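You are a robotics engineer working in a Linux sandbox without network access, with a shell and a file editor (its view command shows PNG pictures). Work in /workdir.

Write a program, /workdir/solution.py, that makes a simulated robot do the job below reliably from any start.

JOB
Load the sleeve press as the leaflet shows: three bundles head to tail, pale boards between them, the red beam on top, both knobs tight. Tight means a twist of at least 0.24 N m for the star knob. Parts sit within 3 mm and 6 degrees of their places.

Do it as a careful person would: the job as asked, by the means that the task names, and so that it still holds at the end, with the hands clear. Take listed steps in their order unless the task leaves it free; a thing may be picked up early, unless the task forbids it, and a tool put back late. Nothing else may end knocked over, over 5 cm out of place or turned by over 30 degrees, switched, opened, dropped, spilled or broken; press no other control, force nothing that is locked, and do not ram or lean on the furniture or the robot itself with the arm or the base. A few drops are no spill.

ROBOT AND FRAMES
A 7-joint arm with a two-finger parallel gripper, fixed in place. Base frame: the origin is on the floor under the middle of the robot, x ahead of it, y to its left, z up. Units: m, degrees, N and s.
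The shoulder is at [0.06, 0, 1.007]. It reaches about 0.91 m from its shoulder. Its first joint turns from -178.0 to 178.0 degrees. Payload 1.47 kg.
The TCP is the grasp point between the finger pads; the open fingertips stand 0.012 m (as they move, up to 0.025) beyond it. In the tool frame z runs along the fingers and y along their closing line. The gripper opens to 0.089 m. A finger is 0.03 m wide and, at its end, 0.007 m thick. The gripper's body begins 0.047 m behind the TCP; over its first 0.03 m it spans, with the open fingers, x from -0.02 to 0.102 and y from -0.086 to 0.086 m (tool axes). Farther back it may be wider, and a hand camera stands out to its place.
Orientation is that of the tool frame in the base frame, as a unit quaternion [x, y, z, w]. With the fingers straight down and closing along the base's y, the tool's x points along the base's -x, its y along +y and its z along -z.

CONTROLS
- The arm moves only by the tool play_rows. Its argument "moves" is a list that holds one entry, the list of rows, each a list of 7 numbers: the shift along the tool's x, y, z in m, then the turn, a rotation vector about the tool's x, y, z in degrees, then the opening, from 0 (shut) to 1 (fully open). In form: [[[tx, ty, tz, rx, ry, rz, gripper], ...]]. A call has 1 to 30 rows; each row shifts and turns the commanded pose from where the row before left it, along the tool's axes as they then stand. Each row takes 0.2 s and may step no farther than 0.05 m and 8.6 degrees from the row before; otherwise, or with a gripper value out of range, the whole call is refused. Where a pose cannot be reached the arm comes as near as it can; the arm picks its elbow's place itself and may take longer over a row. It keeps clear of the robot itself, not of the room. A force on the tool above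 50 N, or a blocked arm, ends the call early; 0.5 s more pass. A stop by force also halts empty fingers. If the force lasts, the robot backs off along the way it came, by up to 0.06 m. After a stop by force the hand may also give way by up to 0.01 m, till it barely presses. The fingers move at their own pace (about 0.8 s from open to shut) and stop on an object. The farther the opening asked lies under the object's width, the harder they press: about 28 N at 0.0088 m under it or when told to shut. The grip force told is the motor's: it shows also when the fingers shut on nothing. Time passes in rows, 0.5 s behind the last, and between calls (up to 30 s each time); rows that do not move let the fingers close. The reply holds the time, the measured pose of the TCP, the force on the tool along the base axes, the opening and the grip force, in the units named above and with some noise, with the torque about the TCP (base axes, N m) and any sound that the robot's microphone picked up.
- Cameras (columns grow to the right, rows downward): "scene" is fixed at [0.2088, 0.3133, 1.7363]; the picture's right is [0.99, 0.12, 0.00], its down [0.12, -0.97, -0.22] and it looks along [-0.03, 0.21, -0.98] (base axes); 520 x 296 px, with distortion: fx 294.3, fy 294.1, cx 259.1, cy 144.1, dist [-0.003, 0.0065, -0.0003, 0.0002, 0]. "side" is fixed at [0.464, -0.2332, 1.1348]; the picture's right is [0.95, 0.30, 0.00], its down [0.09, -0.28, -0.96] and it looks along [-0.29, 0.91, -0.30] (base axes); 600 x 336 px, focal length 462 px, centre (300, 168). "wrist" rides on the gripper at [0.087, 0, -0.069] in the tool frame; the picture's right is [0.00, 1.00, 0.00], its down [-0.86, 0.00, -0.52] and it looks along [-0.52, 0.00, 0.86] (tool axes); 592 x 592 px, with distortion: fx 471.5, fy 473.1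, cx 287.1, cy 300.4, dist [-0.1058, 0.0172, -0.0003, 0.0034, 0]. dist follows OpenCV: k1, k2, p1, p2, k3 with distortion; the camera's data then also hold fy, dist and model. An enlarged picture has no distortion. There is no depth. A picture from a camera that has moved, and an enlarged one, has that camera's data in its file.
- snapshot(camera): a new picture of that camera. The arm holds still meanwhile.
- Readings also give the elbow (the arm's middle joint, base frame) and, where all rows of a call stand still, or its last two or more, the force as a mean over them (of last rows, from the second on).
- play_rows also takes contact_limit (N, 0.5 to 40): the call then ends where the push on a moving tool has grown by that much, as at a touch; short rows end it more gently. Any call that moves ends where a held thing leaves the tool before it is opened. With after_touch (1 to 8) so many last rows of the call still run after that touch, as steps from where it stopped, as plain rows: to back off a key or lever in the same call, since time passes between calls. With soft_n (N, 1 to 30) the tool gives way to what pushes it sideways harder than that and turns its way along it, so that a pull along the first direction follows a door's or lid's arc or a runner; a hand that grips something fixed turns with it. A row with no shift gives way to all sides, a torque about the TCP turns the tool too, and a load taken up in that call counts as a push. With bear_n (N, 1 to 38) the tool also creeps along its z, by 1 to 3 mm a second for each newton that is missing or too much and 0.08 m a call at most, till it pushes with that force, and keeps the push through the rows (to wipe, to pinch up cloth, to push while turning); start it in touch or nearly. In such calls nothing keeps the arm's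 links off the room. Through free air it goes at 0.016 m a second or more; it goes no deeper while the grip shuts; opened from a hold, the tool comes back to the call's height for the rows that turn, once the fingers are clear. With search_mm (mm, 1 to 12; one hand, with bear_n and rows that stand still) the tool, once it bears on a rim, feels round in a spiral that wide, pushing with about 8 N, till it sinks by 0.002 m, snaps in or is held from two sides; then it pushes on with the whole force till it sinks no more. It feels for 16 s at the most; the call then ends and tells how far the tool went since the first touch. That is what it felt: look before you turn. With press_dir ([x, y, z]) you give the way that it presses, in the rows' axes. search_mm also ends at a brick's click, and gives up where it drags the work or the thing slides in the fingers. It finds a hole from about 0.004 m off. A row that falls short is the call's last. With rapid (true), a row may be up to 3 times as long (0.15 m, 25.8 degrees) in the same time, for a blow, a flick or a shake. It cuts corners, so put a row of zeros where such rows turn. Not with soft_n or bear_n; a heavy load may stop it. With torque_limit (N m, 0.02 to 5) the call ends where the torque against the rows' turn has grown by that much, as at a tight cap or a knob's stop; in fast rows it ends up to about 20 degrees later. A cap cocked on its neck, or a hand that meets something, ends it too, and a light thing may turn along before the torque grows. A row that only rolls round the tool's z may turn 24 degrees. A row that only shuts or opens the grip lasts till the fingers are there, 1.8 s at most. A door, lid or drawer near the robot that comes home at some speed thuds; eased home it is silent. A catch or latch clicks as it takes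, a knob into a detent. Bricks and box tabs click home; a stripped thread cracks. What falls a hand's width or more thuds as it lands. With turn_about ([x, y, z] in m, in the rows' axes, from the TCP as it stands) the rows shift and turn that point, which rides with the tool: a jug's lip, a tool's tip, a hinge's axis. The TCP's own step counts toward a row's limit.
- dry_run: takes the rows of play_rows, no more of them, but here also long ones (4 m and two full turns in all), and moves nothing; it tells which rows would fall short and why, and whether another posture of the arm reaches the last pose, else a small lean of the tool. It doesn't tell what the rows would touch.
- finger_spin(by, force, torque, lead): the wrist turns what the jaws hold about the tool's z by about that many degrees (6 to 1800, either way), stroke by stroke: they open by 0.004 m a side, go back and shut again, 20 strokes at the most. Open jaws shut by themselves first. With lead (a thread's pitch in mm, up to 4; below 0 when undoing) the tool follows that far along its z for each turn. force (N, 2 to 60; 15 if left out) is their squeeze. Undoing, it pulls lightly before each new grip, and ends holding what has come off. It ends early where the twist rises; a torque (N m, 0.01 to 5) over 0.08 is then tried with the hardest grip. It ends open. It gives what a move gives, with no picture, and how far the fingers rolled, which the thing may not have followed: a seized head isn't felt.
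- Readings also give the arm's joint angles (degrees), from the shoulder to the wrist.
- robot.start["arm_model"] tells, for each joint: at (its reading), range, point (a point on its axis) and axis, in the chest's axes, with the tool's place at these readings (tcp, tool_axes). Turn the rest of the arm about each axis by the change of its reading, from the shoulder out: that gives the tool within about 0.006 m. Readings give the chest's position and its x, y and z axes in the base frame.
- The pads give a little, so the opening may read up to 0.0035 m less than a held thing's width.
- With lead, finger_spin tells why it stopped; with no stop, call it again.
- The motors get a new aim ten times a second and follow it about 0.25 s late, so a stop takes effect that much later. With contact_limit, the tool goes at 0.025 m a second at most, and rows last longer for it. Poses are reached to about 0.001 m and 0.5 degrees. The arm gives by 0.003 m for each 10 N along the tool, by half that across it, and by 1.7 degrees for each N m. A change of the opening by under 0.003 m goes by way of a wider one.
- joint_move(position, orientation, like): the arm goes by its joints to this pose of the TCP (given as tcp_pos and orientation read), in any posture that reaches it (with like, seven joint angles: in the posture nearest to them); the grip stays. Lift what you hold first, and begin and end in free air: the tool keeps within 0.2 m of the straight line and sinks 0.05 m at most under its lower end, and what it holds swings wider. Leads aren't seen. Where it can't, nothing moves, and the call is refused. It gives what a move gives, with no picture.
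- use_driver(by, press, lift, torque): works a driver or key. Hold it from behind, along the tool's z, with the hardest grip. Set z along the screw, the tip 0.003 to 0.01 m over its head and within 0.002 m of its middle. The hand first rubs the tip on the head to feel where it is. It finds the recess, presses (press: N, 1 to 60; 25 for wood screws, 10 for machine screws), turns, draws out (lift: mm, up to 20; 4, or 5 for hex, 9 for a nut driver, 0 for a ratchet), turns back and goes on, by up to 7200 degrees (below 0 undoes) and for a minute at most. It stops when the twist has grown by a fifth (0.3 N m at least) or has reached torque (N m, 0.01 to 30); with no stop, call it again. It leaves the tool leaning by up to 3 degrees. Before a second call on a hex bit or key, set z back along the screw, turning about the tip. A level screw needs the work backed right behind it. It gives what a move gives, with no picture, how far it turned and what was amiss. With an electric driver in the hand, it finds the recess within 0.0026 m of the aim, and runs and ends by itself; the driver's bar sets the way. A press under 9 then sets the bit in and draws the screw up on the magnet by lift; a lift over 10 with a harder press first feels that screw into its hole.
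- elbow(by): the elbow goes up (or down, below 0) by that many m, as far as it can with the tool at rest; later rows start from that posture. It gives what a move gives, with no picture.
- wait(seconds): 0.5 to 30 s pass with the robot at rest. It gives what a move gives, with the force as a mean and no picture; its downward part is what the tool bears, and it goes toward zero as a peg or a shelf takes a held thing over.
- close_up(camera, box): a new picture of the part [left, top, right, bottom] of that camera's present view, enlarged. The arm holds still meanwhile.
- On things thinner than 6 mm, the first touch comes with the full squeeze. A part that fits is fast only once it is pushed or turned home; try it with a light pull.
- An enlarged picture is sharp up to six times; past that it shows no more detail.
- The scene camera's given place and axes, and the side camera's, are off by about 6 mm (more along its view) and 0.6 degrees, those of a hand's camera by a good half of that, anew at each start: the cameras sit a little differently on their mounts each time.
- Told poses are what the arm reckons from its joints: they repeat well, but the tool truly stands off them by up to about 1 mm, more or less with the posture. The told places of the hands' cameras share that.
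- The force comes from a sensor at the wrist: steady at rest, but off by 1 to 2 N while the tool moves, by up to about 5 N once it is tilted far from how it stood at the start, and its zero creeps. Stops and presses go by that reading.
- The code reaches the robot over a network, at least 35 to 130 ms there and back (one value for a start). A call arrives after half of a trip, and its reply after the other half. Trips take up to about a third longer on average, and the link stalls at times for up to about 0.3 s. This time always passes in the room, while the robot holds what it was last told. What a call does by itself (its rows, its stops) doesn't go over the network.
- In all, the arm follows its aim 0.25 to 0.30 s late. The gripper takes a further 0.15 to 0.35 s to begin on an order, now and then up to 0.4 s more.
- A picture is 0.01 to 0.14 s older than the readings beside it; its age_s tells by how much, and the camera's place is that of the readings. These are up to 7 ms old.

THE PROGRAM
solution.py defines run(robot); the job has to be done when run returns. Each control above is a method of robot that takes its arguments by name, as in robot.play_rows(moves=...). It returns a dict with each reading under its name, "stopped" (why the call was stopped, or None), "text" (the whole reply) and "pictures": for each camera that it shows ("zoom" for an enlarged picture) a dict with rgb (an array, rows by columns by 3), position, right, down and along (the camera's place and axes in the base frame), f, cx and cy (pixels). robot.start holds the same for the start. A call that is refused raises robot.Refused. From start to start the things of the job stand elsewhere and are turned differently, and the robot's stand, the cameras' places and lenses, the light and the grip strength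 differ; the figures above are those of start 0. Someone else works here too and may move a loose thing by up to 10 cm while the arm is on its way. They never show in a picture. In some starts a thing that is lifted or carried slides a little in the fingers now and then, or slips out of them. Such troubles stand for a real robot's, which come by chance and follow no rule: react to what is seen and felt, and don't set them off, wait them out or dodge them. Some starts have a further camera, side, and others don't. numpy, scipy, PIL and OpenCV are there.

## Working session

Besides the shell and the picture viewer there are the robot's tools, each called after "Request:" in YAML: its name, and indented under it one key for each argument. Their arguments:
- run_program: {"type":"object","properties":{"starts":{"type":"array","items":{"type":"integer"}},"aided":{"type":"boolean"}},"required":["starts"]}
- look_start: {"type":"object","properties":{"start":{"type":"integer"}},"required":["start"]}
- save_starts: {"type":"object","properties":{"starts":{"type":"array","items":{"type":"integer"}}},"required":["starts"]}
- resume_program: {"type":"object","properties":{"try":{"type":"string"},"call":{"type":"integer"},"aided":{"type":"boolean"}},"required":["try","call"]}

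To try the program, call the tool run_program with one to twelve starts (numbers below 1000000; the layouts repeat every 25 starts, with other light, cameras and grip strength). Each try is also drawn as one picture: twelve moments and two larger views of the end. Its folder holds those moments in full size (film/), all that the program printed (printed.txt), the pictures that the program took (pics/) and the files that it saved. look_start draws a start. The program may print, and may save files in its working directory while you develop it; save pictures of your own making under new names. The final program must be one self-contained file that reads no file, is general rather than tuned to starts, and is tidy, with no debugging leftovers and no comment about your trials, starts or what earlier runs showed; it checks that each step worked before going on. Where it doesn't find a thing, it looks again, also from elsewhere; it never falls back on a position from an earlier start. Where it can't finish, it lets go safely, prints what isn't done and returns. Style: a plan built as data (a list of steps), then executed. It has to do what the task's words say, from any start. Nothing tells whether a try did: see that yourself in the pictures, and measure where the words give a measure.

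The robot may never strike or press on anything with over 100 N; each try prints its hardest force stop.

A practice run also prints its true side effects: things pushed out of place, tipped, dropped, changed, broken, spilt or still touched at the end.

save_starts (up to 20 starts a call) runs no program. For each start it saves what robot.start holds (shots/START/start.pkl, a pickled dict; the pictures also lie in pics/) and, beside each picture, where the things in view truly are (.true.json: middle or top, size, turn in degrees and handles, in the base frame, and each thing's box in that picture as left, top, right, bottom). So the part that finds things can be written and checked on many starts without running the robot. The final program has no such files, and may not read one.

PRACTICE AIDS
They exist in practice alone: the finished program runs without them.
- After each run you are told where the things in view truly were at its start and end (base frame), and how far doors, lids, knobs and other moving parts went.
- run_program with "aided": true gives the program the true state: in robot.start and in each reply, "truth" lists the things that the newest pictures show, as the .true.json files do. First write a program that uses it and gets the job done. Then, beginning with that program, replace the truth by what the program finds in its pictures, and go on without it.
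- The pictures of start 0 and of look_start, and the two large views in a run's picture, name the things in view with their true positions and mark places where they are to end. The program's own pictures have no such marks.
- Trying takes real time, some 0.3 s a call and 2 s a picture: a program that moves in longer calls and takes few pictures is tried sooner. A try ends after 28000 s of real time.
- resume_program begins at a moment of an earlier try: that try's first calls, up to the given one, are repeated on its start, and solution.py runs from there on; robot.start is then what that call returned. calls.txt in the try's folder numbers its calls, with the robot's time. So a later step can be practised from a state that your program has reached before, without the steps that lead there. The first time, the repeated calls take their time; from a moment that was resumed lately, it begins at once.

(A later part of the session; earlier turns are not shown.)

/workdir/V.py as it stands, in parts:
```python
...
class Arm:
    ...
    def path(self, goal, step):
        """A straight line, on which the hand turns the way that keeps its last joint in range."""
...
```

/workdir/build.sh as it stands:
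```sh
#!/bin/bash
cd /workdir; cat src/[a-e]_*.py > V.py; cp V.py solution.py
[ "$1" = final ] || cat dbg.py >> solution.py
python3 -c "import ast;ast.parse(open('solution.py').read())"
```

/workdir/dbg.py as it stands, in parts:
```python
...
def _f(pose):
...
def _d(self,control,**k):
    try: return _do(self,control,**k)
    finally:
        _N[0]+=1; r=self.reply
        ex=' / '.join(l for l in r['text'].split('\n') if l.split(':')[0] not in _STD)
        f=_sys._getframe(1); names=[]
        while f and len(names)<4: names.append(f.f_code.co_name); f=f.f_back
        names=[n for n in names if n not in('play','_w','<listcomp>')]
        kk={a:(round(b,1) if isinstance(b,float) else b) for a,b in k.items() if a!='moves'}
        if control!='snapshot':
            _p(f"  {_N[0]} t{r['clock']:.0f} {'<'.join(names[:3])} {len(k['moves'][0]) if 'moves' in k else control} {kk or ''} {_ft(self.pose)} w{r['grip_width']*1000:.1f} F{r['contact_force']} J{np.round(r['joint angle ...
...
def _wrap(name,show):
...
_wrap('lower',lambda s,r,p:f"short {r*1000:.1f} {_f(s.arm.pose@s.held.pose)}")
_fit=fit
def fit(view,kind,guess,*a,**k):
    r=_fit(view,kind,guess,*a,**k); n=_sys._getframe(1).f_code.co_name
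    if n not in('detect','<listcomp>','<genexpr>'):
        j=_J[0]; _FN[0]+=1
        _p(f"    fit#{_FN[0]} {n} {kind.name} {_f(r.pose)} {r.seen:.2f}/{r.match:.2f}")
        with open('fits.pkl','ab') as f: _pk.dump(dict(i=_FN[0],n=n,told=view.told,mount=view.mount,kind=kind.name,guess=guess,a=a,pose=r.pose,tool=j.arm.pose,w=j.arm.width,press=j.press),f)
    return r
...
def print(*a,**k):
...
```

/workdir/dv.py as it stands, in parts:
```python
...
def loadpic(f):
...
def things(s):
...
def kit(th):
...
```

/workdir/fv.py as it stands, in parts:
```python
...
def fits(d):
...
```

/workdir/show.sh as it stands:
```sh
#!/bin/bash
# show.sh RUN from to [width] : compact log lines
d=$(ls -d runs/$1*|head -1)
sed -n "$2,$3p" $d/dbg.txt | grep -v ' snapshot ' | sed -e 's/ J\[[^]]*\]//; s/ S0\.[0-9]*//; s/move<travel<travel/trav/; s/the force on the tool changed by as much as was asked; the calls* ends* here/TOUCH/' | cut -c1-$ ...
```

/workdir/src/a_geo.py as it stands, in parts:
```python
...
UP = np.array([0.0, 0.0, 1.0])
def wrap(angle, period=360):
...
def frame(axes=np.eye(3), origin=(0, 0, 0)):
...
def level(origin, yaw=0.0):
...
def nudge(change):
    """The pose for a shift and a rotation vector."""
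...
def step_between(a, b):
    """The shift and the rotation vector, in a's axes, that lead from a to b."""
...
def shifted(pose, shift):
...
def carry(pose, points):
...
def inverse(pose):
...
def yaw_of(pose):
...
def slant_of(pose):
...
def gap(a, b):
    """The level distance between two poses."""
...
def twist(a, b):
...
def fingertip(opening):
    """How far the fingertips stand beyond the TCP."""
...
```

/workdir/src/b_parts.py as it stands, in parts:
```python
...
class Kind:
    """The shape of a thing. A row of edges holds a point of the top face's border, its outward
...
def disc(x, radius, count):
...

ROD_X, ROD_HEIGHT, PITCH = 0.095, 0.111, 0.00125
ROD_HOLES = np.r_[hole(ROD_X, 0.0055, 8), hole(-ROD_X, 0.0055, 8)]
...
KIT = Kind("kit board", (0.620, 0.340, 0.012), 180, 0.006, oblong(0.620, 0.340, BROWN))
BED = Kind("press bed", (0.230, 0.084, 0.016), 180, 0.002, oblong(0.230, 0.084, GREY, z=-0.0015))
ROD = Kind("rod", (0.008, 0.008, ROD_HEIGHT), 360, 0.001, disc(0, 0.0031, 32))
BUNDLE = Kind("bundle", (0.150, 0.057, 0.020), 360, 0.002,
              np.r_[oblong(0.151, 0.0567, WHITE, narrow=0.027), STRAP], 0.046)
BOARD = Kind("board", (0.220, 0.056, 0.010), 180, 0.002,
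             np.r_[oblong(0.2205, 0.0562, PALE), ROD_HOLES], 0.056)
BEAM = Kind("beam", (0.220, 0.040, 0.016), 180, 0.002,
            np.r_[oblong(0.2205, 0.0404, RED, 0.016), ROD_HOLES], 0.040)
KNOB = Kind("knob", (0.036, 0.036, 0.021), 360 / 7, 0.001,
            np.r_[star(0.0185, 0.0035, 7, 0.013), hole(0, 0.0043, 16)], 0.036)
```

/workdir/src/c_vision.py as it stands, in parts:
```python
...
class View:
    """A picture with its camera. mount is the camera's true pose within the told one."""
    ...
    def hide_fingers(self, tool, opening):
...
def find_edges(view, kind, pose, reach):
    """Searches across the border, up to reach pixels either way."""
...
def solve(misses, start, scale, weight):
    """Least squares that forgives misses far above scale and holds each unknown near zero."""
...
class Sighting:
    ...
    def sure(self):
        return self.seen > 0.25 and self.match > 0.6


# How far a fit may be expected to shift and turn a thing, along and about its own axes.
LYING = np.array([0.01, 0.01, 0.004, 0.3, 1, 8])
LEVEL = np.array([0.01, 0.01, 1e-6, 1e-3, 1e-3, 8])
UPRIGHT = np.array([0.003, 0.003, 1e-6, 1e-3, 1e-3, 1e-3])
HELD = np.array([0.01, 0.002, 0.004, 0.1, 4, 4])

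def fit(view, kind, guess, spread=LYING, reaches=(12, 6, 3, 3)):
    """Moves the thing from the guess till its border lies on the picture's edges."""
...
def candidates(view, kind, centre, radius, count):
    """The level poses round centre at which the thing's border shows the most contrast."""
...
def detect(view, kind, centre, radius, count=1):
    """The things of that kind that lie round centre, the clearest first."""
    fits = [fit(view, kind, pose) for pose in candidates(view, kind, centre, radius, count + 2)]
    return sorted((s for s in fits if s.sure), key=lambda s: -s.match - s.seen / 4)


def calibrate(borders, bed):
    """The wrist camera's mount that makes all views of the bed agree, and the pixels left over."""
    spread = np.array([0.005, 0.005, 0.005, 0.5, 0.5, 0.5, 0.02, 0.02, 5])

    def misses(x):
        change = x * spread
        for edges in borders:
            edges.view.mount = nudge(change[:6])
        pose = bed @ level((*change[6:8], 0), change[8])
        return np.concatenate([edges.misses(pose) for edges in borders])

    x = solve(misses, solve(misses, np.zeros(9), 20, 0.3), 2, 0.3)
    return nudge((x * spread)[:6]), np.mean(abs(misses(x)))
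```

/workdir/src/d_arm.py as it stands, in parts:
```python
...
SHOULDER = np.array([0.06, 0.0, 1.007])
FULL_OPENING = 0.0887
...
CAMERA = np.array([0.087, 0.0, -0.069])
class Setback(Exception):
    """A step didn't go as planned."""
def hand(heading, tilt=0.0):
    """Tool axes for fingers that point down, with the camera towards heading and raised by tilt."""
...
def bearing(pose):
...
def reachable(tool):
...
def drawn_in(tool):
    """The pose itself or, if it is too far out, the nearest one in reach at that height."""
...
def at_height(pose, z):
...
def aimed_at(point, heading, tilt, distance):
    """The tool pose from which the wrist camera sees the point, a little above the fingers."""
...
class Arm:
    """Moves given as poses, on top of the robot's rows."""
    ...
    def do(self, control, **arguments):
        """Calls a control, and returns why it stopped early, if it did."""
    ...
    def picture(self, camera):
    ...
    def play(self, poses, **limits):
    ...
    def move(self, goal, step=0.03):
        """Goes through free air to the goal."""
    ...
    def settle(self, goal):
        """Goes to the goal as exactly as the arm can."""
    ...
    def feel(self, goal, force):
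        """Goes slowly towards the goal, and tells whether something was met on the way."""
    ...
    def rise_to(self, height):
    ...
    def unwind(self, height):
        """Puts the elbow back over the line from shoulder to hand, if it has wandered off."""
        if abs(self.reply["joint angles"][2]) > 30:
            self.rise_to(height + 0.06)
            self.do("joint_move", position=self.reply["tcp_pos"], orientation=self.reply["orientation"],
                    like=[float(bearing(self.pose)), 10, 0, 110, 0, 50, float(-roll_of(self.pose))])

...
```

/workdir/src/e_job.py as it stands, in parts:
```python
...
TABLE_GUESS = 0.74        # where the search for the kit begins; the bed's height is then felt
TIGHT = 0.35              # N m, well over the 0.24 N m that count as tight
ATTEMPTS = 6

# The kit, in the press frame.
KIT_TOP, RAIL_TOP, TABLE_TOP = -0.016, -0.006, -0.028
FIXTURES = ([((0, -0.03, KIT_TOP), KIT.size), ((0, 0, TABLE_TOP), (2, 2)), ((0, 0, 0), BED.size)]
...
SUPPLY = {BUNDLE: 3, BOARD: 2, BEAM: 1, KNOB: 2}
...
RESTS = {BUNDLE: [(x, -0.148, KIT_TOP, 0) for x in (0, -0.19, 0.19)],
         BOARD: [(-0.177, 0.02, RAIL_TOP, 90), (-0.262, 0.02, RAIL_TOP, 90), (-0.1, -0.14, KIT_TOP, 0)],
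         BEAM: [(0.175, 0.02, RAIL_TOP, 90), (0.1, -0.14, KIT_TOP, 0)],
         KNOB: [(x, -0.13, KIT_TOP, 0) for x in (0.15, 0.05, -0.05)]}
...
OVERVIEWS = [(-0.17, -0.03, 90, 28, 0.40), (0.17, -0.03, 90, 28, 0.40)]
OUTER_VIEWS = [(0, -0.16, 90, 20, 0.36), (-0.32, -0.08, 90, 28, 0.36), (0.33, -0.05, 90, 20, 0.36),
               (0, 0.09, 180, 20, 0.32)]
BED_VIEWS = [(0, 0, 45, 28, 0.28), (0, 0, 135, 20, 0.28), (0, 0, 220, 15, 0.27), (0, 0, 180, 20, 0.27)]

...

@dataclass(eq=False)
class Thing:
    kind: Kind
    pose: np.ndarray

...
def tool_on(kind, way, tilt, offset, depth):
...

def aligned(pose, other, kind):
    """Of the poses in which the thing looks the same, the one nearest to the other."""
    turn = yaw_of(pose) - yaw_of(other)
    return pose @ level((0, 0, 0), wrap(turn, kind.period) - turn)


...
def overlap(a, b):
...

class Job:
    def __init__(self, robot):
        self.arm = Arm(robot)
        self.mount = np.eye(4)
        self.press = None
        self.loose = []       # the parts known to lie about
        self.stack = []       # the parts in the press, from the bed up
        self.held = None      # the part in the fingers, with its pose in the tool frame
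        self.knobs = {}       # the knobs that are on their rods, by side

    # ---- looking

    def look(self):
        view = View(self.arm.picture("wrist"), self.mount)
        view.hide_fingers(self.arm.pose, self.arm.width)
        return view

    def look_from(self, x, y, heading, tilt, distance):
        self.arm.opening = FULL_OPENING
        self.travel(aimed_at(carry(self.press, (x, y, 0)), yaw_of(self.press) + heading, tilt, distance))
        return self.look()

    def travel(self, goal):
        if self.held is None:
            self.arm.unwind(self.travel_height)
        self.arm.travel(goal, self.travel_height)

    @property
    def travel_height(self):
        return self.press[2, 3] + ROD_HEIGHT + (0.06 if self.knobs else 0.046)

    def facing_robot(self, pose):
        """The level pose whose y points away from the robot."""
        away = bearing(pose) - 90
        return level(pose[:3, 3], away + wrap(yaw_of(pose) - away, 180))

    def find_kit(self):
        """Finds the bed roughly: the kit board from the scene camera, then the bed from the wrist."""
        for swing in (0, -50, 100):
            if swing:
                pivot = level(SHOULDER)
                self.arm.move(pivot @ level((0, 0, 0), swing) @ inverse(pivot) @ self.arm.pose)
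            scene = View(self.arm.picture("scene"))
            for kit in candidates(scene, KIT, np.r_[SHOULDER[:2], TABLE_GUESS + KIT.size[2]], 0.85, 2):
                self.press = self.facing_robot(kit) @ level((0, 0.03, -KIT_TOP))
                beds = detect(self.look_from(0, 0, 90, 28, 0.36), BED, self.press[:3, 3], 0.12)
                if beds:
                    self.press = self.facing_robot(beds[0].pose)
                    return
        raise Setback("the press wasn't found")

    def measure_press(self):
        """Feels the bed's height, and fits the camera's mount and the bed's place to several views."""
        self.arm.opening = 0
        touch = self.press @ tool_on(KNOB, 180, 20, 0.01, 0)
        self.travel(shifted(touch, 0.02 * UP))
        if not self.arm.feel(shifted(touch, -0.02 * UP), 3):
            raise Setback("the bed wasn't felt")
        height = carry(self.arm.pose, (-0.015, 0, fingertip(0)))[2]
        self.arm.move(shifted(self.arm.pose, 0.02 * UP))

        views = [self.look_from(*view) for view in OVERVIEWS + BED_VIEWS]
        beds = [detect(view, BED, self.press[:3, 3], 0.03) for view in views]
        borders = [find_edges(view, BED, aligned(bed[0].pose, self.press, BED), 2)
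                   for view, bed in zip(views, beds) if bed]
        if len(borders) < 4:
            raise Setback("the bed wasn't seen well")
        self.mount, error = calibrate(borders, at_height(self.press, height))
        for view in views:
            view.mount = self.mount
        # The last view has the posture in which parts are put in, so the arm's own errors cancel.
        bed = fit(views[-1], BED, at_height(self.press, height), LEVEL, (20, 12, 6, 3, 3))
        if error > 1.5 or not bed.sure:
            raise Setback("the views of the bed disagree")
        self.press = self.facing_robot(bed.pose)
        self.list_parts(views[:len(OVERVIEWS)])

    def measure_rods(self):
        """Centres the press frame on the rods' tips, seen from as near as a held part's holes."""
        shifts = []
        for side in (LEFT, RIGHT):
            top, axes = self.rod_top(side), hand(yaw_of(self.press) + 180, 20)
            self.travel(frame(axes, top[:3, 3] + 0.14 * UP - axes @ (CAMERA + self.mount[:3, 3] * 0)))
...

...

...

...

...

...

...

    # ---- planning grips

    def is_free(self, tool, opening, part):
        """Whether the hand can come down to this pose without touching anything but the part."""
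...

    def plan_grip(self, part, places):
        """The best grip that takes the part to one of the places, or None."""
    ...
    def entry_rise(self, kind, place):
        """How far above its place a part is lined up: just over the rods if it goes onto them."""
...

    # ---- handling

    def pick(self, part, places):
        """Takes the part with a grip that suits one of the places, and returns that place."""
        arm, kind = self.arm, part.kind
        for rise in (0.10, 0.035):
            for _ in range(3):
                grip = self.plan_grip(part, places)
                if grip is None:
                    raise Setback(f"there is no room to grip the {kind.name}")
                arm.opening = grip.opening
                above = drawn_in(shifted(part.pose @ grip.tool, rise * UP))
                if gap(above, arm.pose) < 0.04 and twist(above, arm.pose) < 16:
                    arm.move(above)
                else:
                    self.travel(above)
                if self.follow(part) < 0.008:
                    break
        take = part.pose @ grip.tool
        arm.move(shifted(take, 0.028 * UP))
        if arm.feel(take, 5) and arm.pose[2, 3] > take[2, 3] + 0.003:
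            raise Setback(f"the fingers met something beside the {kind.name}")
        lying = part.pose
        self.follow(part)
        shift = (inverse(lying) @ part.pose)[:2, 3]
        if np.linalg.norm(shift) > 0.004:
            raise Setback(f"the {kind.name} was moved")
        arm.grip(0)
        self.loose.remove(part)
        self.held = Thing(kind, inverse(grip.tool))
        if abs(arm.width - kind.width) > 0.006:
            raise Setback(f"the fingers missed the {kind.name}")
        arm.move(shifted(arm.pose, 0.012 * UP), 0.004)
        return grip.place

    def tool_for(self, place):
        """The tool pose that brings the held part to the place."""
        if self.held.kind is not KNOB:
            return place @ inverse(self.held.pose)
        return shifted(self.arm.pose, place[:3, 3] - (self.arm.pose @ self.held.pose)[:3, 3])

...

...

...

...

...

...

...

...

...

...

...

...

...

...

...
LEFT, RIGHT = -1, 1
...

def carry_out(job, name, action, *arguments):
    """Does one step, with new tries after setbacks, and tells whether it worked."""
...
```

View /tmp/m.png

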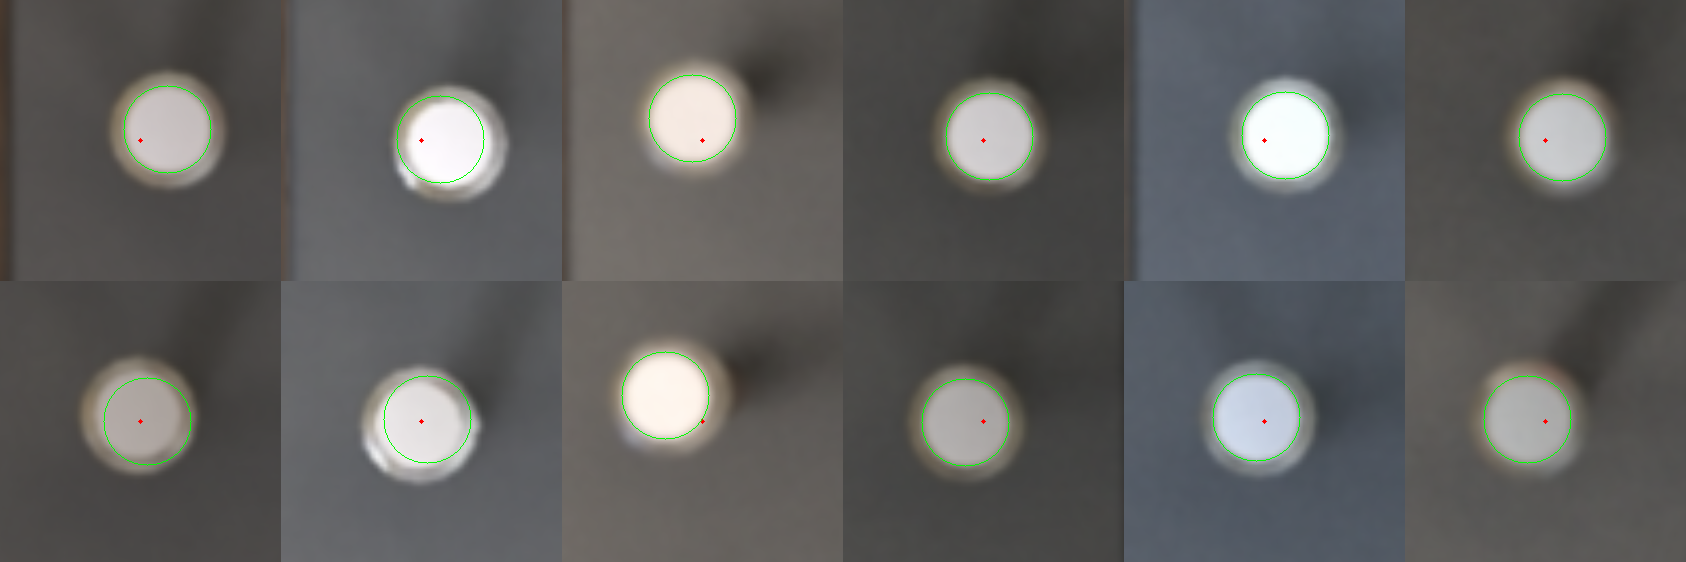

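```bash
cd /workdir && grep -h -B2 joint_move runs/022*/dbg.txt | grep -o ' [0-9]* t[0-9]* [a-z_]*\|J\[[^]]*\]' | paste - - ; python3 - <<'E'
p='src/b_parts.py'; s=open(p).read()
s=s.replace("ROD_X, ROD_HEIGHT, PITCH = 0.095,","ROD_X, ROD_HEIGHT, PITCH = 0.094,")
s=s.replace('''ROD = Kind("rod", (0.008, 0.008, ROD_HEIGHT), 360, 0.001, disc(0, 0.0031, 32))''','''ROD = Kind("rod", (0.008, 0.008, ROD_HEIGHT), 1, 0.0002, np.r_[disc(0, 0.003, 24), disc(0, 0.0041, 24)])''')
open(p,'w').write(s)
p='src/c_vision.py'; s=open(p).read()
s=s.replace("UPRIGHT = np.array([0.003, 0.003, 1e-6, 1e-3, 1e-3, 1e-3])\n","")
a=s.index("def calibrate(")
s=s[:a]+'''def calibrate(borders, press, play=1.0):
    """Fits the wrist camera's mount and the press to its borders as seen in several views.
    play is how free the mount is. Returns the mount, the press and the pixels left over."""
    mount = borders[0].view.mount
    spread = np.r_[play * np.array([0.005, 0.005, 0.005, 0.5, 0.5, 0.5]), 0.02, 0.02, 5]

    def poses(x):
        change = x * spread
        return mount @ nudge(change[:6]), press @ level((*change[6:8], 0), change[8])

    def misses(x):
        for edges in borders:
            edges.view.mount, pose = poses(x)
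        return np.concatenate([edges.misses(pose) for edges in borders])

    x = solve(misses, solve(misses, np.zeros(9), 20, 0.3), 2, 0.3)
    return *poses(x), np.mean(abs(misses(x)))


'''
open(p,'w').write(s)
E
cat > /tmp/b.py <<'E'
import sys; sys.path.insert(0,'/workdir')
from fv import *
import re
for d in sorted(glob.glob('runs/022*')):
    F=fits(d); P=F[-1]['press']; yaw,K=kit(things(int(d.split('start')[1]))); T=level(K(0,0,.768),yaw)
    pics=sorted(glob.glob(d+'/pics/*wrist.png'))[2:]
    views=[]
    for f in pics:
        v=View(loadpic(f),F[-1]['mount']); 
        tool=v.told@inverse(inverse(F[-1]['tool'])@F[-1]['told']); v.hide_fingers(tool,.0887); views.append(v)
    B=[]
    for v in views:
        s=fit(v,BED,P); B.append(find_edges(v,BED,s.pose,2))
    R=[]
    for v,side in zip(views[-2:],(-1,1)):
        top=P@level((side*ROD_X,0,ROD_HEIGHT))
        c=candidates(v,ROD,top[:3,3],.006,1)[0]
        e=find_edges(v,ROD,level(c[:3,3],yaw_of(P)),1.5); e.points=e.points+[side*ROD_X,0,ROD_HEIGHT]; R.append(e)
        print('   rod',(carry(inverse(T),c[:3,3])*1000).round(1),e.found.mean().round(2),end='')
    print()
    def sh(m,p,err): print(d[-7:],(m[:3,3]*1000).round(1),step_between(np.eye(4),m)[3:].round(2),(carry(inverse(T),p[:3,3])*1000).round(1),round(yaw_of(p)-yaw,2),round(err,2),'rod px',[abs(e.misses(p)).mean().round(2) for e in R],'bed px',[abs(e.misses(p)).mean().round(2) for e in B])
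    np.set_printoptions(legacy='1.25')
    sh(F[-1]['mount'],P,0)
    m,p,err=calibrate(B+R*4,P); sh(m,p,err)
    m,p,err=calibrate(B[-2:]+R*4,p,0); sh(m,p,err)
E
./build.sh; python3 /tmp/b.py
```

```text
 9 t22 move	J[24, -1, 30, 110, -26, 57, 66]
 11 t23 unwind	J[24, -1, 30, 110, -26, 57, 66]
 19 t36 move	J[42, 58, 36, 32, -16, 101, -112]
 20 t37 unwind	J[48, 55, 15, 34, 1, 100, -118]
 2 t2 unwind	J[47, -30, -20, 135, -10, 74, -147]
 20 t37 move	J[44, 56, 38, 35, -17, 100, -108]
 21 t38 unwind	J[51, 54, 15, 35, 1, 99, -114]
   rod [-94.1   1.  111.1] 1.0   rod [ 93.9   0.7 111.1] 1.0
start26 [-1.5  0.9  7.5] [ 0.51 -0.21 -0.1 ] [-0.9  0.3  0.1] 0.05 0 rod px [2.76, 2.18] bed px [0.24, 0.37, 0.23, 0.35, 0.27, 0.19, 0.77, 0.61]
start26 [-2.6 -0.2  7.5] [ 0.32 -0.   -0.03] [-0.7  0.2  0.1] -0.03 0.35 rod px [0.24, 0.2] bed px [0.33, 0.42, 0.4, 0.31, 0.55, 0.33, 0.42, 0.26]
start26 [-2.6 -0.2  7.5] [ 0.32 -0.   -0.03] [-0.6  0.2  0.1] -0.04 0.27 rod px [0.19, 0.26] bed px [0.34, 0.42, 0.42, 0.28, 0.6, 0.37, 0.39, 0.24]
   rod [-94.   -0.9 111.8] 1.0   rod [ 93.8  -0.5 111.8] 1.0
start27 [-0.2  4.6 -3.5] [ 0.22 -0.22 -0.14] [-1.  -0.5  0.8] 0.12 0 rod px [2.19, 1.87] bed px [0.39, 0.51, 0.27, 0.46, 0.43, 0.26, 0.32, 0.59]
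start27 [-0.1  3.3 -3.6] [ 0.   -0.24 -0.15] [-0.8 -0.7  0.8] 0.12 0.32 rod px [0.25, 0.22] bed px [0.49, 0.51, 0.26, 0.2, 0.36, 0.39, 0.28, 0.32]
start27 [-0.1  3.3 -3.6] [ 0.   -0.24 -0.15] [-0.8 -0.6  0.8] 0.13 0.25 rod px [0.2, 0.26] bed px [0.51, 0.51, 0.25, 0.22, 0.39, 0.39, 0.28, 0.29]
   rod [-95.5   1.7 110.9] 0.6   rod [ 92.7   1.6 110.9] 0.73
start43 [4.7 5.4 0.2] [-0.03 -0.85  0.91] [ 0.1  0.  -0.1] -0.06 0 rod px [2.62, 3.5] bed px [0.29, 0.25, 0.36, 0.36, 0.49, 0.32, 0.81, 0.75]
start43 [1.7 7.9 0.6] [ 0.4  -0.31  1.  ] [ 0.2 -0.1 -0.1] -0.02 0.5 rod px [0.33, 0.42] bed px [0.87, 0.69, 0.49, 0.73, 0.35, 0.41, 0.37, 0.5]
start43 [1.7 7.9 0.6] [ 0.4  -0.31  1.  ] [ 0.2 -0.  -0.1] 0.01 0.4 rod px [0.32, 0.38] bed px [0.86, 0.67, 0.49, 0.77, 0.33, 0.45, 0.39, 0.56]
   rod [-95.6   0.9 110.7] 0.85   rod [ 92.6   0.5 110.7] 1.0
start45 [ 2.  -0.6 -0.1] [-0.35 -0.19  0.08] [-1.2  0.6 -0.3] 0.05 0 rod px [1.12, 0.54] bed px [0.26, 0.3, 0.38, 0.27, 0.39, 0.24, 0.49, 0.3]
start45 [ 1.9 -0.2  0. ] [-0.27 -0.17  0.16] [-1.3  0.6 -0.3] -0.06 0.32 rod px [0.39, 0.31] bed px [0.23, 0.5, 0.31, 0.32, 0.33, 0.25, 0.31, 0.26]
start45 [ 1.9 -0.2  0. ] [-0.27 -0.17  0.16] [-1.3  0.6 -0.3] -0.07 0.32 rod px [0.4, 0.3] bed px [0.24, 0.48, 0.32, 0.32, 0.35, 0.26, 0.29, 0.26]
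   rod [-93.6  -0.2 111.1] 0.94   rod [ 9.440e+01 -1.000e-01  1.111e+02] 0.96
start46 [-0.1  5.  -5. ] [ 0.01  0.35 -0.03] [-0.2 -0.5  0.1] 0.03 0 rod px [1.26, 1.09] bed px [0.27, 0.29, 0.24, 0.25, 0.28, 0.23, 0.47, 0.31]
start46 [-0.6  4.5 -4.9] [-0.08  0.44 -0.  ] [ 0.  -0.4  0.1] 0.0 0.24 rod px [0.25, 0.17] bed px [0.31, 0.31, 0.21, 0.23, 0.23, 0.28, 0.27, 0.2]
start46 [-0.6  4.5 -4.9] [-0.08  0.44 -0.  ] [ 0.1 -0.4  0.1] -0.0 0.22 rod px [0.25, 0.18] bed px [0.32, 0.3, 0.22, 0.24, 0.24, 0.29, 0.25, 0.22]
   rod [-92.9  -0.3 110.8] 0.6   rod [ 94.6  -0.7 110.8] 0.73
_start7 [ 0.6  0.9 -3.2] [ 0.54 -0.34  0.22] [ 0.8 -0.7 -0.2] -0.06 0 rod px [0.42, 0.35] bed px [0.31, 0.27, 0.23, 0.33, 0.22, 0.2, 0.47, 0.35]
_start7 [ 0.3  1.  -3.1] [ 0.56 -0.29  0.25] [ 0.8 -0.7 -0.2] -0.09 0.3 rod px [0.36, 0.29] bed px [0.31, 0.25, 0.23, 0.35, 0.22, 0.21, 0.4, 0.36]
_start7 [ 0.3  1.  -3.1] [ 0.56 -0.29  0.25] [ 0.8 -0.7 -0.2] -0.08 0.35 rod px [0.33, 0.32] bed px [0.32, 0.25, 0.23, 0.37, 0.24, 0.22, 0.37, 0.38]
```

```bash
cd /workdir && python3 - <<'E'
p='src/c_vision.py'; s=open(p).read()
a=s.index("def calibrate(")
s=s[:a]+'''def calibrate(borders, press):
    """Fits the wrist camera's mount and the press to its borders as seen in several views.
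    Returns the mount, the press and the mean miss in pixels."""
    spread = np.array([0.005, 0.005, 0.005, 0.5, 0.5, 0.5, 0.02, 0.02, 5])

    def poses(x):
        change = x * spread
        return nudge(change[:6]), press @ level((*change[6:8], 0), change[8])

    def misses(x):
        mount, pose = poses(x)
        for edges in borders:
            edges.view.mount = mount
        return np.concatenate([edges.misses(pose) for edges in borders])

    x = solve(misses, solve(misses, np.zeros(9), 20, 0.3), 2, 0.3)
    return *poses(x), np.mean(abs(misses(x)))


'''
s=s.replace("LEVEL = np.array([0.01, 0.01, 1e-6, 1e-3, 1e-3, 8])\n","")
open(p,'w').write(s)
p='src/d_arm.py'; s=open(p).read()
s=s.replace('["joint angles"][2]) > 30','["joint angles"][2]) > 40')
open(p,'w').write(s)

p='src/e_job.py'; s=open(p).read()
head=s[:s.index('class Job:')]
head=head.replace("ATTEMPTS = 6\n","ATTEMPTS = 6\nLEFT, RIGHT = -1, 1\n")
head=head.replace(", (0, 0, 180, 20, 0.27)]","]")
head=head.replace('''

@dataclass(eq=False)
class Thing:''','''
# Shifts along x and y and turns with which a part that has met a rod's tip is tried anew.
TRIALS = [(0, 0, 0), (0, 0, 0), (0.001, 0, 0), (-0.001, 0, 0), (0, 0.001, 0), (0, -0.001, 0),
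          (0, 0, 0.6), (0, 0, -0.6)]


@dataclass(eq=False)
class Thing:''')
body='''class Job:
    def __init__(self, robot):
        self.arm = Arm(robot)
        self.mount = np.eye(4)
        self.press = None
        self.loose = []       # the parts known to lie about
        self.stack = []       # the parts in the press, from the bed up
        self.knobs = {}       # the knobs that are on their rods, by side
        self.knob_grips = {}  # the tool's pose in each of those knobs' frames
        self.held = None      # the part in the fingers, with its pose in the tool frame
        self.taken_from = None

    @property
    def stack_height(self):
        return sum(thing.kind.size[2] for thing in self.stack)

    @property
    def travel_height(self):
        return self.press[2, 3] + ROD_HEIGHT + (0.06 if self.knobs else 0.046)

    def rod_top(self, side):
        return self.press @ level((side * ROD_X, 0, ROD_HEIGHT))

    def wanted(self, kind):
        """How many parts of that kind should still lie about."""
        return SUPPLY[kind] - sum(thing.kind is kind for thing in [*self.stack, *self.knobs.values()])

    def above_stack(self, thing):
        """How far the thing's foot is above the top of the stack."""
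        return thing.pose[2, 3] - thing.kind.size[2] - self.press[2, 3] - self.stack_height

    def is_on_stack(self, thing):
        return overlap(thing, Thing(BED, self.press)) and abs(self.above_stack(thing)) < 0.004

    def travel(self, goal):
        if self.held is None:
            self.arm.unwind(self.travel_height)
        self.arm.travel(goal, self.travel_height)

    # ---- looking

    def look(self):
        view = View(self.arm.picture("wrist"), self.mount)
        view.hide_fingers(self.arm.pose, self.arm.width)
        return view

    def look_from(self, x, y, heading, tilt, distance):
        self.arm.opening = FULL_OPENING
        self.travel(aimed_at(carry(self.press, (x, y, 0)), yaw_of(self.press) + heading, tilt, distance))
        return self.look()

    def find_press(self):
        """Finds the bed roughly: the kit board from the scene camera, then the bed from the wrist."""
        for swing in (0, -50, 100):
            if swing:
                pivot = level(SHOULDER)
                self.arm.move(pivot @ level((0, 0, 0), swing) @ inverse(pivot) @ self.arm.pose)
            scene = View(self.arm.picture("scene"))
            for kit in candidates(scene, KIT, np.r_[SHOULDER[:2], TABLE_GUESS + KIT.size[2]], 0.85, 2):
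                self.press = facing_robot(kit) @ level((0, 0.03, -KIT_TOP))
                beds = detect(self.look_from(0, 0, 90, 28, 0.36), BED, self.press[:3, 3], 0.12)
                if beds:
                    self.press = facing_robot(beds[0].pose)
                    return
        raise Setback("the press wasn't found")

    def feel_bed(self):
        """Takes the bed's height from a touch with the shut fingers."""
        arm = self.arm
        arm.opening = 0
        touch = self.press @ tool_on(KNOB, 180, 20, 0.01, 0)
        self.travel(shifted(touch, 0.02 * UP))
        if not arm.feel(shifted(touch, -0.02 * UP), 3):
            raise Setback("the bed wasn't felt")
        self.press = at_height(self.press, carry(arm.pose, (-0.015, 0, fingertip(0)))[2])
        arm.move(shifted(arm.aim, 0.02 * UP))

    def bed_border(self, view):
        return [find_edges(view, BED, aligned(bed.pose, self.press, BED), 2)
                for bed in detect(view, BED, self.press[:3, 3], 0.03)[:1]]

    def rod_borders(self, side):
        """Looks straight down on a rod's tip, with the hand standing as it does over a held board."""
        top, axes = self.rod_top(side), hand(yaw_of(self.press) + 180, 20)
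        self.travel(frame(axes, top[:3, 3] + 0.14 * UP - axes @ CAMERA))
        view = self.look()
        tips = candidates(view, ROD, top[:3, 3], 0.007, 1)
        if not tips:
            raise Setback("a rod's tip wasn't seen")
        tip = find_edges(view, ROD, level(tips[0][:3, 3], yaw_of(top)), 1.5)
        tip.points = carry(inverse(self.press) @ top, tip.points)
        return [tip] * 4 + [find_edges(view, BED, fit(view, BED, self.press).pose, 2)]

    def measure_press(self):
        """Fits the camera's mount and the press to views of the bed, then of the rods as well."""
        views = [self.look_from(*view) for view in OVERVIEWS + BED_VIEWS]
        borders = sum(map(self.bed_border, views), [])
        if len(borders) < 3:
            raise Setback("the bed wasn't seen well")
        self.mount, self.press, _ = calibrate(borders, self.press)
        borders += self.rod_borders(LEFT) + self.rod_borders(RIGHT)
        self.mount, self.press, miss = calibrate(borders, self.press)
        if miss > 1.5:
            raise Setback("the views of the press disagree")
        for view in views:
            view.mount = self.mount
        self.list_parts(views[:len(OVERVIEWS)])

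    def list_parts(self, views):
        """Notes the loose parts in the views; of two that overlap, the better fit counts."""
        sightings = []
        for view in views:
            eye, along = view.pose[:3, 3], view.pose[:3, 2]
            for kind in filter(self.wanted, SUPPLY):
                top = self.press[2, 3] + kind.size[2] + RESTS[kind][0][2]
                on_kit = eye + along * (top - eye[2]) / along[2]
                on_stack = carry(self.press, (0, 0, self.stack_height + kind.size[2]))
                found = detect(view, kind, on_kit, 0.24, self.wanted(kind))
                found += [s for s in detect(view, kind, on_stack, 0.1) if s.match > 0.75]
                sightings += [(kind, sighting) for sighting in found]
        self.loose = []
        for kind, sighting in sorted(sightings, key=lambda s: -s[1].merit):
            thing = Thing(kind, self.resting(kind, sighting.pose))
            if (sum(other.kind is kind for other in self.loose) < self.wanted(kind)
                    and carry(inverse(self.press), thing.pose[:3, 3])[1] < LEAFLET_Y
                    and (self.is_on_stack(thing) or not overlap(thing, Thing(BED, self.press)))
                    and not any(overlap(thing, other) for other in [*self.loose, *self.knobs.values()])):
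                self.loose.append(thing)

    def survey(self):
        """Looks over the kit, and farther round it as long as a part is missing."""
        views = [self.look_from(*view) for view in OVERVIEWS]
        self.list_parts(views)
        for view in OUTER_VIEWS:
            if len(self.loose) < sum(map(self.wanted, SUPPLY)):
                views.append(self.look_from(*view))
                self.list_parts(views)

    def resting(self, kind, pose):
        """A pose that is nearly flat on the kit, its rails or the table is taken to be so."""
        if slant_of(pose) < 2.5:
            pose = level(pose[:3, 3], yaw_of(pose))
            for support in (KIT_TOP, TABLE_TOP, *[RAIL_TOP] * (kind in (BOARD, BEAM))):
                top = self.press[2, 3] + support + kind.size[2]
                if abs(pose[2, 3] - top) < 0.0045:
                    return at_height(pose, top)
        return pose

    def follow(self, thing):
        """Measures a part anew in a wrist picture, and returns how far it was off."""
        view = self.look()
        sighting = fit(view, thing.kind, thing.pose)
        if sighting.match < 0.75:
            sighting = max([sighting, *detect(view, thing.kind, thing.pose[:3, 3], 0.03)],
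                           key=lambda s: s.match)
        if not sighting.sure:
            raise Setback(f"the {thing.kind.name} isn't seen where it was")
        pose = aligned(self.resting(thing.kind, sighting.pose), thing.pose, thing.kind)
        outline = thing.kind.edges[:, :3]
        off = np.linalg.norm(carry(pose, outline) - carry(thing.pose, outline), axis=1).max()
        thing.pose = pose
        return off

    def measure_held(self):
        """Measures how the part sits in the fingers, and returns where it is."""
        kind, view = self.held.kind, self.look()
        if abs(self.arm.width - kind.width) > 0.006:
            raise Setback(f"the {kind.name} isn't between the fingers")
        guess = self.arm.pose @ self.held.pose
        sighting = fit(view, kind, guess, HELD)
        if sighting.match < 0.75:
            slid = [guess @ nudge((x, 0, 0, 0, pitch, 0)) for x in (-0.008, 0, 0.008) for pitch in (-6, 0, 6)]
            sighting = max([sighting, *(fit(view, kind, pose, HELD, (24, 12, 6, 3, 3)) for pose in slid)],
                           key=lambda s: s.match)
        if sighting.match < 0.5:
            raise Setback(f"the {kind.name} can't be made out in the fingers")
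        self.held.pose = inverse(self.arm.pose) @ sighting.pose
        return sighting.pose

'''+s[s.index('    # ---- planning grips'):s.index('    # ---- handling')]+'''    # ---- handling

    def pick(self, part, places):
        """Takes the part with a grip that suits one of the places, and returns that place."""
        arm, kind = self.arm, part.kind
        for rise in (0.10, 0.035):
            for _ in range(3):
                grip = self.plan_grip(part, places)
                if grip is None:
                    raise Setback(f"there is no room to grip the {kind.name}")
                arm.opening = grip.opening
                above = drawn_in(shifted(part.pose @ grip.tool, rise * UP))
                if gap(above, arm.pose) < 0.04 and twist(above, arm.pose) < 16:
                    arm.move(above)
                else:
                    self.travel(above)
                if self.follow(part) < 0.008:
                    break
        take = part.pose @ grip.tool
        arm.move(shifted(take, 0.03 * UP))
        if arm.feel(take, 5) and arm.pose[2, 3] > take[2, 3] + 0.003:
            raise Setback(f"the fingers met something beside the {kind.name}")
        if self.follow(part) > 0.005:
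            raise Setback(f"the {kind.name} was moved")
        arm.grip(0)
        self.loose.remove(part)
        self.held, self.taken_from = Thing(kind, inverse(grip.tool)), part.pose
        if abs(arm.width - kind.width) > 0.006:
            raise Setback(f"the fingers missed the {kind.name}")
        arm.move(shifted(arm.aim, 0.012 * UP), 0.004)
        return grip.place

    def tool_for(self, place):
        """The tool pose that brings the held part to the place; a knob is only shifted."""
        if self.held.kind is not KNOB:
            return place @ inverse(self.held.pose)
        return shifted(self.arm.aim, place[:3, 3] - (self.arm.aim @ self.held.pose)[:3, 3])

    def is_at(self, pose, place, tolerance):
        """Whether the held part's ends, or a knob's middle, are within tolerance of the place."""
        turn = 0 if self.held.kind is KNOB else np.radians(twist(pose, place))
        return gap(pose, place) < tolerance and turn * ROD_X < 1.5 * tolerance

    def bring_over(self, place):
        self.travel(at_height(place @ inverse(self.held.pose), self.travel_height))
        self.measure_held()

    def line_up(self, place, rise):
        """Holds the part that far over the place, allowing for how it sits in the fingers."""
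        kind, over = self.held.kind, shifted(place, rise * UP)
        for tolerance in (0.0007, 0.0007, 0.001, 0.0015):
            if not self.is_free(self.tool_for(place), kind.width + 0.004, None):
                raise Setback(f"the {kind.name} has slid too far in the fingers")
            if kind is KNOB and slant_of(self.arm.pose @ self.held.pose) > 6:
                raise Setback("the knob sits askew in the fingers")
            self.arm.settle(self.tool_for(over))
            if self.is_at(self.measure_held(), over, tolerance):
                return
        raise Setback(f"the {kind.name} can't be lined up")

    def lower(self, place):
        """Lowers the held part till it bears on something, and returns how far it is above the place."""
        arm = self.arm
        arm.feel(at_height(arm.aim, self.tool_for(place)[2, 3] - 0.004), 4)
        return (arm.pose @ self.held.pose)[2, 3] - place[2, 3]

    def seat(self, place):
        """Brings the held part down to its place on the stack, over the rods if it has holes."""
        kind = self.held.kind
        entry = self.entry_rise(kind, place)
        for x, y, yaw in TRIALS:
            self.line_up(place @ level((x, y, 0), yaw), entry)
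            short = self.lower(place)
            for _ in range(3):
                if 0.003 < short < entry - 0.011:      # on the rods, and only rubbing
                    short = self.lower(place)
            if short <= 0.003:
                break
            self.arm.move(shifted(self.arm.aim, (entry - short) * UP), 0.005)
            self.measure_held()
        else:
            raise Setback(f"the {kind.name} stops {short * 1000:.0f} mm above its place")
        for _ in range(3):
            if self.is_at(self.measure_held(), place, 0.0009):
                return
            self.arm.move(shifted(self.arm.aim, 0.003 * UP))
            self.arm.settle(self.tool_for(shifted(place, 0.003 * UP)))
            self.lower(place)

    def let_go(self):
        """Opens the fingers and draws them up. The part then counts as loose."""
        arm, kind = self.arm, self.held.kind
        part = Thing(kind, self.resting(kind, arm.pose @ self.held.pose))
        self.held = None
        self.loose.append(part)
        arm.grip(kind.width + 0.014)
        arm.move(shifted(arm.aim, 0.03 * UP), 0.01)
        return part

    def lay_down(self, place):
        self.travel(shifted(place @ inverse(self.held.pose), 0.035 * UP))
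        self.lower(place)
        self.let_go()

    def fetch(self, kind, places):
        """Takes a loose part of that kind, if need be by way of a resting place, for one of the places."""
        for _ in range(3):
            parts = sorted((part for part in self.loose if part.kind is kind), key=self.precedence)
            parts = list(filter(self.is_on_stack, parts)) or parts
            if not parts:
                raise Setback(f"no {kind.name} was found")
            for part in parts:
                if self.plan_grip(part, places):
                    return self.pick(part, places)
            for part in parts:
                rests = [rest for rest in self.rests(part) if gap(rest, part.pose) > 0.005]
                if self.plan_grip(part, rests):
                    self.lay_down(self.pick(part, rests))
                    break
        raise Setback(f"no {kind.name} can be gripped")

    def precedence(self, part):
        """Bundles are taken from left to right, other parts from the press outwards."""
        x = carry(inverse(self.press), part.pose[:3, 3])[0]
        return x if part.kind is BUNDLE else abs(x)

    def free_hand(self):
        """Puts back what the fingers hold, and raises the hand."""
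        arm = self.arm
        arm.do("wait", seconds=0.5)
        if self.held and arm.width > 0.015:
            places = [self.taken_from] * (gap(self.taken_from, self.press) > 0.1) + self.rests(self.held)
            tools = [place @ inverse(self.held.pose) for place in places]
            places = [place for place, tool in zip(places, tools)
                      if reachable(tool) and self.is_free(tool, arm.width, None)]
            self.lay_down((places or [self.taken_from])[0])
        self.held = None
        if self.press is not None:
            arm.rise_to(self.travel_height)

    def recover(self):
        """Frees the hand after a setback, and looks where the parts now are."""
        self.free_hand()
        if self.loose or self.stack:
            self.survey()

    # ---- the steps

    def stack_up(self, kind, yaw=0):
        """Lays a part on the stack and sees that it sits in place. A bundle's wide end points to yaw."""
        places = [self.press @ level((0, 0, self.stack_height + kind.size[2]), turn)
                  for turn in np.arange(yaw, yaw + 360, kind.period)]
        for tolerance in (0.0018, 0.0018, 0.0022, 0.0026):
            for part in self.loose:
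                if part.kind is kind and self.is_on_stack(part) and any(
                        gap(part.pose, place) < tolerance and twist(part.pose, place) < 3 for place in places):
                    self.loose.remove(part)
                    self.stack.append(part)
                    return
            place = self.fetch(kind, places)
            self.bring_over(place)
            self.seat(place)
            part = self.let_go()
            self.arm.rise_to(self.travel_height)
            self.follow(part)
        raise Setback(f"the {kind.name} doesn't stay in its place")

    def set_knob(self, side):
        """Slips a knob over a rod's tip, down to where the thread begins."""
        arm = self.arm
        place = self.fetch(KNOB, [shifted(self.rod_top(side), KNOB.size[2] * UP)])
        self.bring_over(place)
        for _ in range(3):
            self.line_up(place, self.entry_rise(KNOB, place))
            self.lower(place)
            arm.play([arm.aim] * 5, bear_n=8, search_mm=4)
            knob = self.measure_held()
            if place[2, 3] - knob[2, 3] > 0.005 and gap(knob, place) < 0.003:
                self.knobs[side] = Thing(KNOB, level(knob[:3, 3], yaw_of(knob)))
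                self.knob_grips[side] = inverse(self.knobs[side].pose) @ arm.pose
                self.held = None
                return
            arm.move(shifted(arm.aim, 0.012 * UP), 0.005)
            self.measure_held()
        raise Setback("the knob doesn't go onto the rod")

    def turn_knob(self, side, angle, **limits):
        """Turns a knob down by the angle or till it resists. Returns how far, and why it stopped."""
        arm, knob = self.arm, self.knobs[side]
        tool = knob.pose @ self.knob_grips[side]
        arm.opening = KNOB.width + 0.016
        if np.linalg.norm((tool - arm.pose)[:3, 3]) > 0.005:
            self.travel(shifted(tool, 0.025 * UP))
            if arm.feel(tool, 5):
                raise Setback("the fingers met something beside the knob")
            arm.settle(tool)
        turned, stopped = 0, ""
        for _ in range(5):
            if angle - turned > 30 and not stopped:
                stopped = arm.do("finger_spin", by=float(min(angle - turned, 1800)), lead=PITCH * 1000, **limits)
                turned += arm.reply["fingers rolled"]
        knob.pose = shifted(knob.pose, -min(turned / 360 * PITCH, max(self.above_stack(knob), 0)) * UP)
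        return turned, stopped

    def leave_knob(self, side):
        """Draws the open fingers up, and measures how high the knob now stands."""
        arm, knob = self.arm, self.knobs[side]
        arm.move(shifted(arm.aim, 0.025 * UP), 0.01)
        seen = detect(self.look(), KNOB, knob.pose[:3, 3], 0.004)
        if not seen:
            raise Setback("the knob isn't seen on its rod")
        knob.pose = at_height(knob.pose, seen[0].pose[2, 3])

    def run_down(self, side):
        """Turns a knob down to just above the beam, so that the beam stays level till both are on."""
        self.turn_knob(side, 360 * (self.above_stack(self.knobs[side]) - 0.001) / PITCH)
        self.leave_knob(side)
        if self.above_stack(self.knobs[side]) > 0.003:
            raise Setback("the knob hasn't run down")

    def tighten(self):
        """Tightens the knobs in turn, till each of them has been found tight already."""
        firm = 0
        for side in (RIGHT, LEFT) * 4:
            turned, stopped = self.turn_knob(side, 1800, torque=TIGHT)
            self.leave_knob(side)
            if "torque asked for" not in stopped or self.above_stack(self.knobs[side]) > 0.003:
                raise Setback("a knob doesn't come tight on the beam")
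            firm = firm + 1 if turned < 25 else 0
            if firm == 2:
                return
        raise Setback("the knobs keep coming loose")

    def stand_clear(self):
        """Takes the hand away and sees that the beam has stayed in its place."""
        self.look_from(0, 0, 90, 20, 0.36)
        if self.follow(self.stack[-1]) > 0.005:
            raise Setback("the beam has shifted")


PLAN = [
    ("find the press", Job.find_press),
    ("feel the bed's height", Job.feel_bed),
    ("measure the press", Job.measure_press),
    ("lay the first bundle, wide end to the right", Job.stack_up, BUNDLE, 0),
    ("lay the first board", Job.stack_up, BOARD),
    ("lay the second bundle, wide end to the left", Job.stack_up, BUNDLE, 180),
    ("lay the second board", Job.stack_up, BOARD),
    ("lay the third bundle, wide end to the right", Job.stack_up, BUNDLE, 0),
    ("lay the red beam", Job.stack_up, BEAM),
    ("set a knob on the left rod", Job.set_knob, LEFT),
    ("run the left knob down", Job.run_down, LEFT),
    ("set a knob on the right rod", Job.set_knob, RIGHT),
    ("run the right knob down", Job.run_down, RIGHT),
    ("tighten both knobs", Job.tighten),
    ("take the hand away", Job.stand_clear),
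]


'''+s[s.index('def carry_out'):]
head=head.replace('''def aligned(pose''','''def facing_robot(pose):
    """The level pose whose y points away from the robot."""
    away = bearing(pose) - 90
    return level(pose[:3, 3], away + wrap(yaw_of(pose) - away, 180))


def aligned(pose''')
head=head.replace("KIT_TOP, RAIL_TOP, TABLE_TOP = -0.016, -0.006, -0.028","KIT_TOP, RAIL_TOP, TABLE_TOP, LEAFLET_Y = -0.016, -0.006, -0.028, 0.18")
open(p,'w').write(head+body)
p='src/c_vision.py'; s=open(p).read()
s=s.replace('''        return self.seen > 0.25 and self.match > 0.6
''','''        return self.seen > 0.25 and self.match > 0.6

    @property
    def merit(self):
        return self.match + self.seen / 4
''').replace("key=lambda s: -s.match - s.seen / 4","key=lambda s: -s.merit")
open(p,'w').write(s)
p='dbg.py'; s=open(p).read()
s=s.replace("_fit=fit\n","""_wrap('leave_knob',lambda s,r,side:f"{_f(s.knobs[side].pose)} above {s.above_stack(s.knobs[side])*1000:.1f}")
_wrap('turn_knob',lambda s,r,side,a:f"{side} asked {a:.0f} -> {r} above {s.above_stack(s.knobs[side])*1000:.1f}")
_fit=fit
""")
s=s.replace("if n not in('detect','<listcomp>','<genexpr>'):","if n not in('detect','<listcomp>','<genexpr>') or (n!='<genexpr>' and kind is KNOB and 'leave_knob' in (_sys._getframe(2).f_code.co_name,_sys._getframe(3).f_code.co_name)):")
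s=s.replace("kk={a:(round(b,1) if isinstance(b,float) else b) for a,b in k.items() if a!='moves'}","kk={a:(round(float(b),2) if isinstance(b,float) else b) for a,b in k.items() if a not in('moves','position','orientation','like')}")
s=s.replace("""        if control!='snapshot':""","""        ex=ex.replace('the force on the tool changed by as much as was asked; the commanded pose now lies on the row\\'s line, as far along as the tool got','TOUCH')
        if control!='snapshot':""")
open(p,'w').write(s)
E
./build.sh
```

```text
(no output)
```

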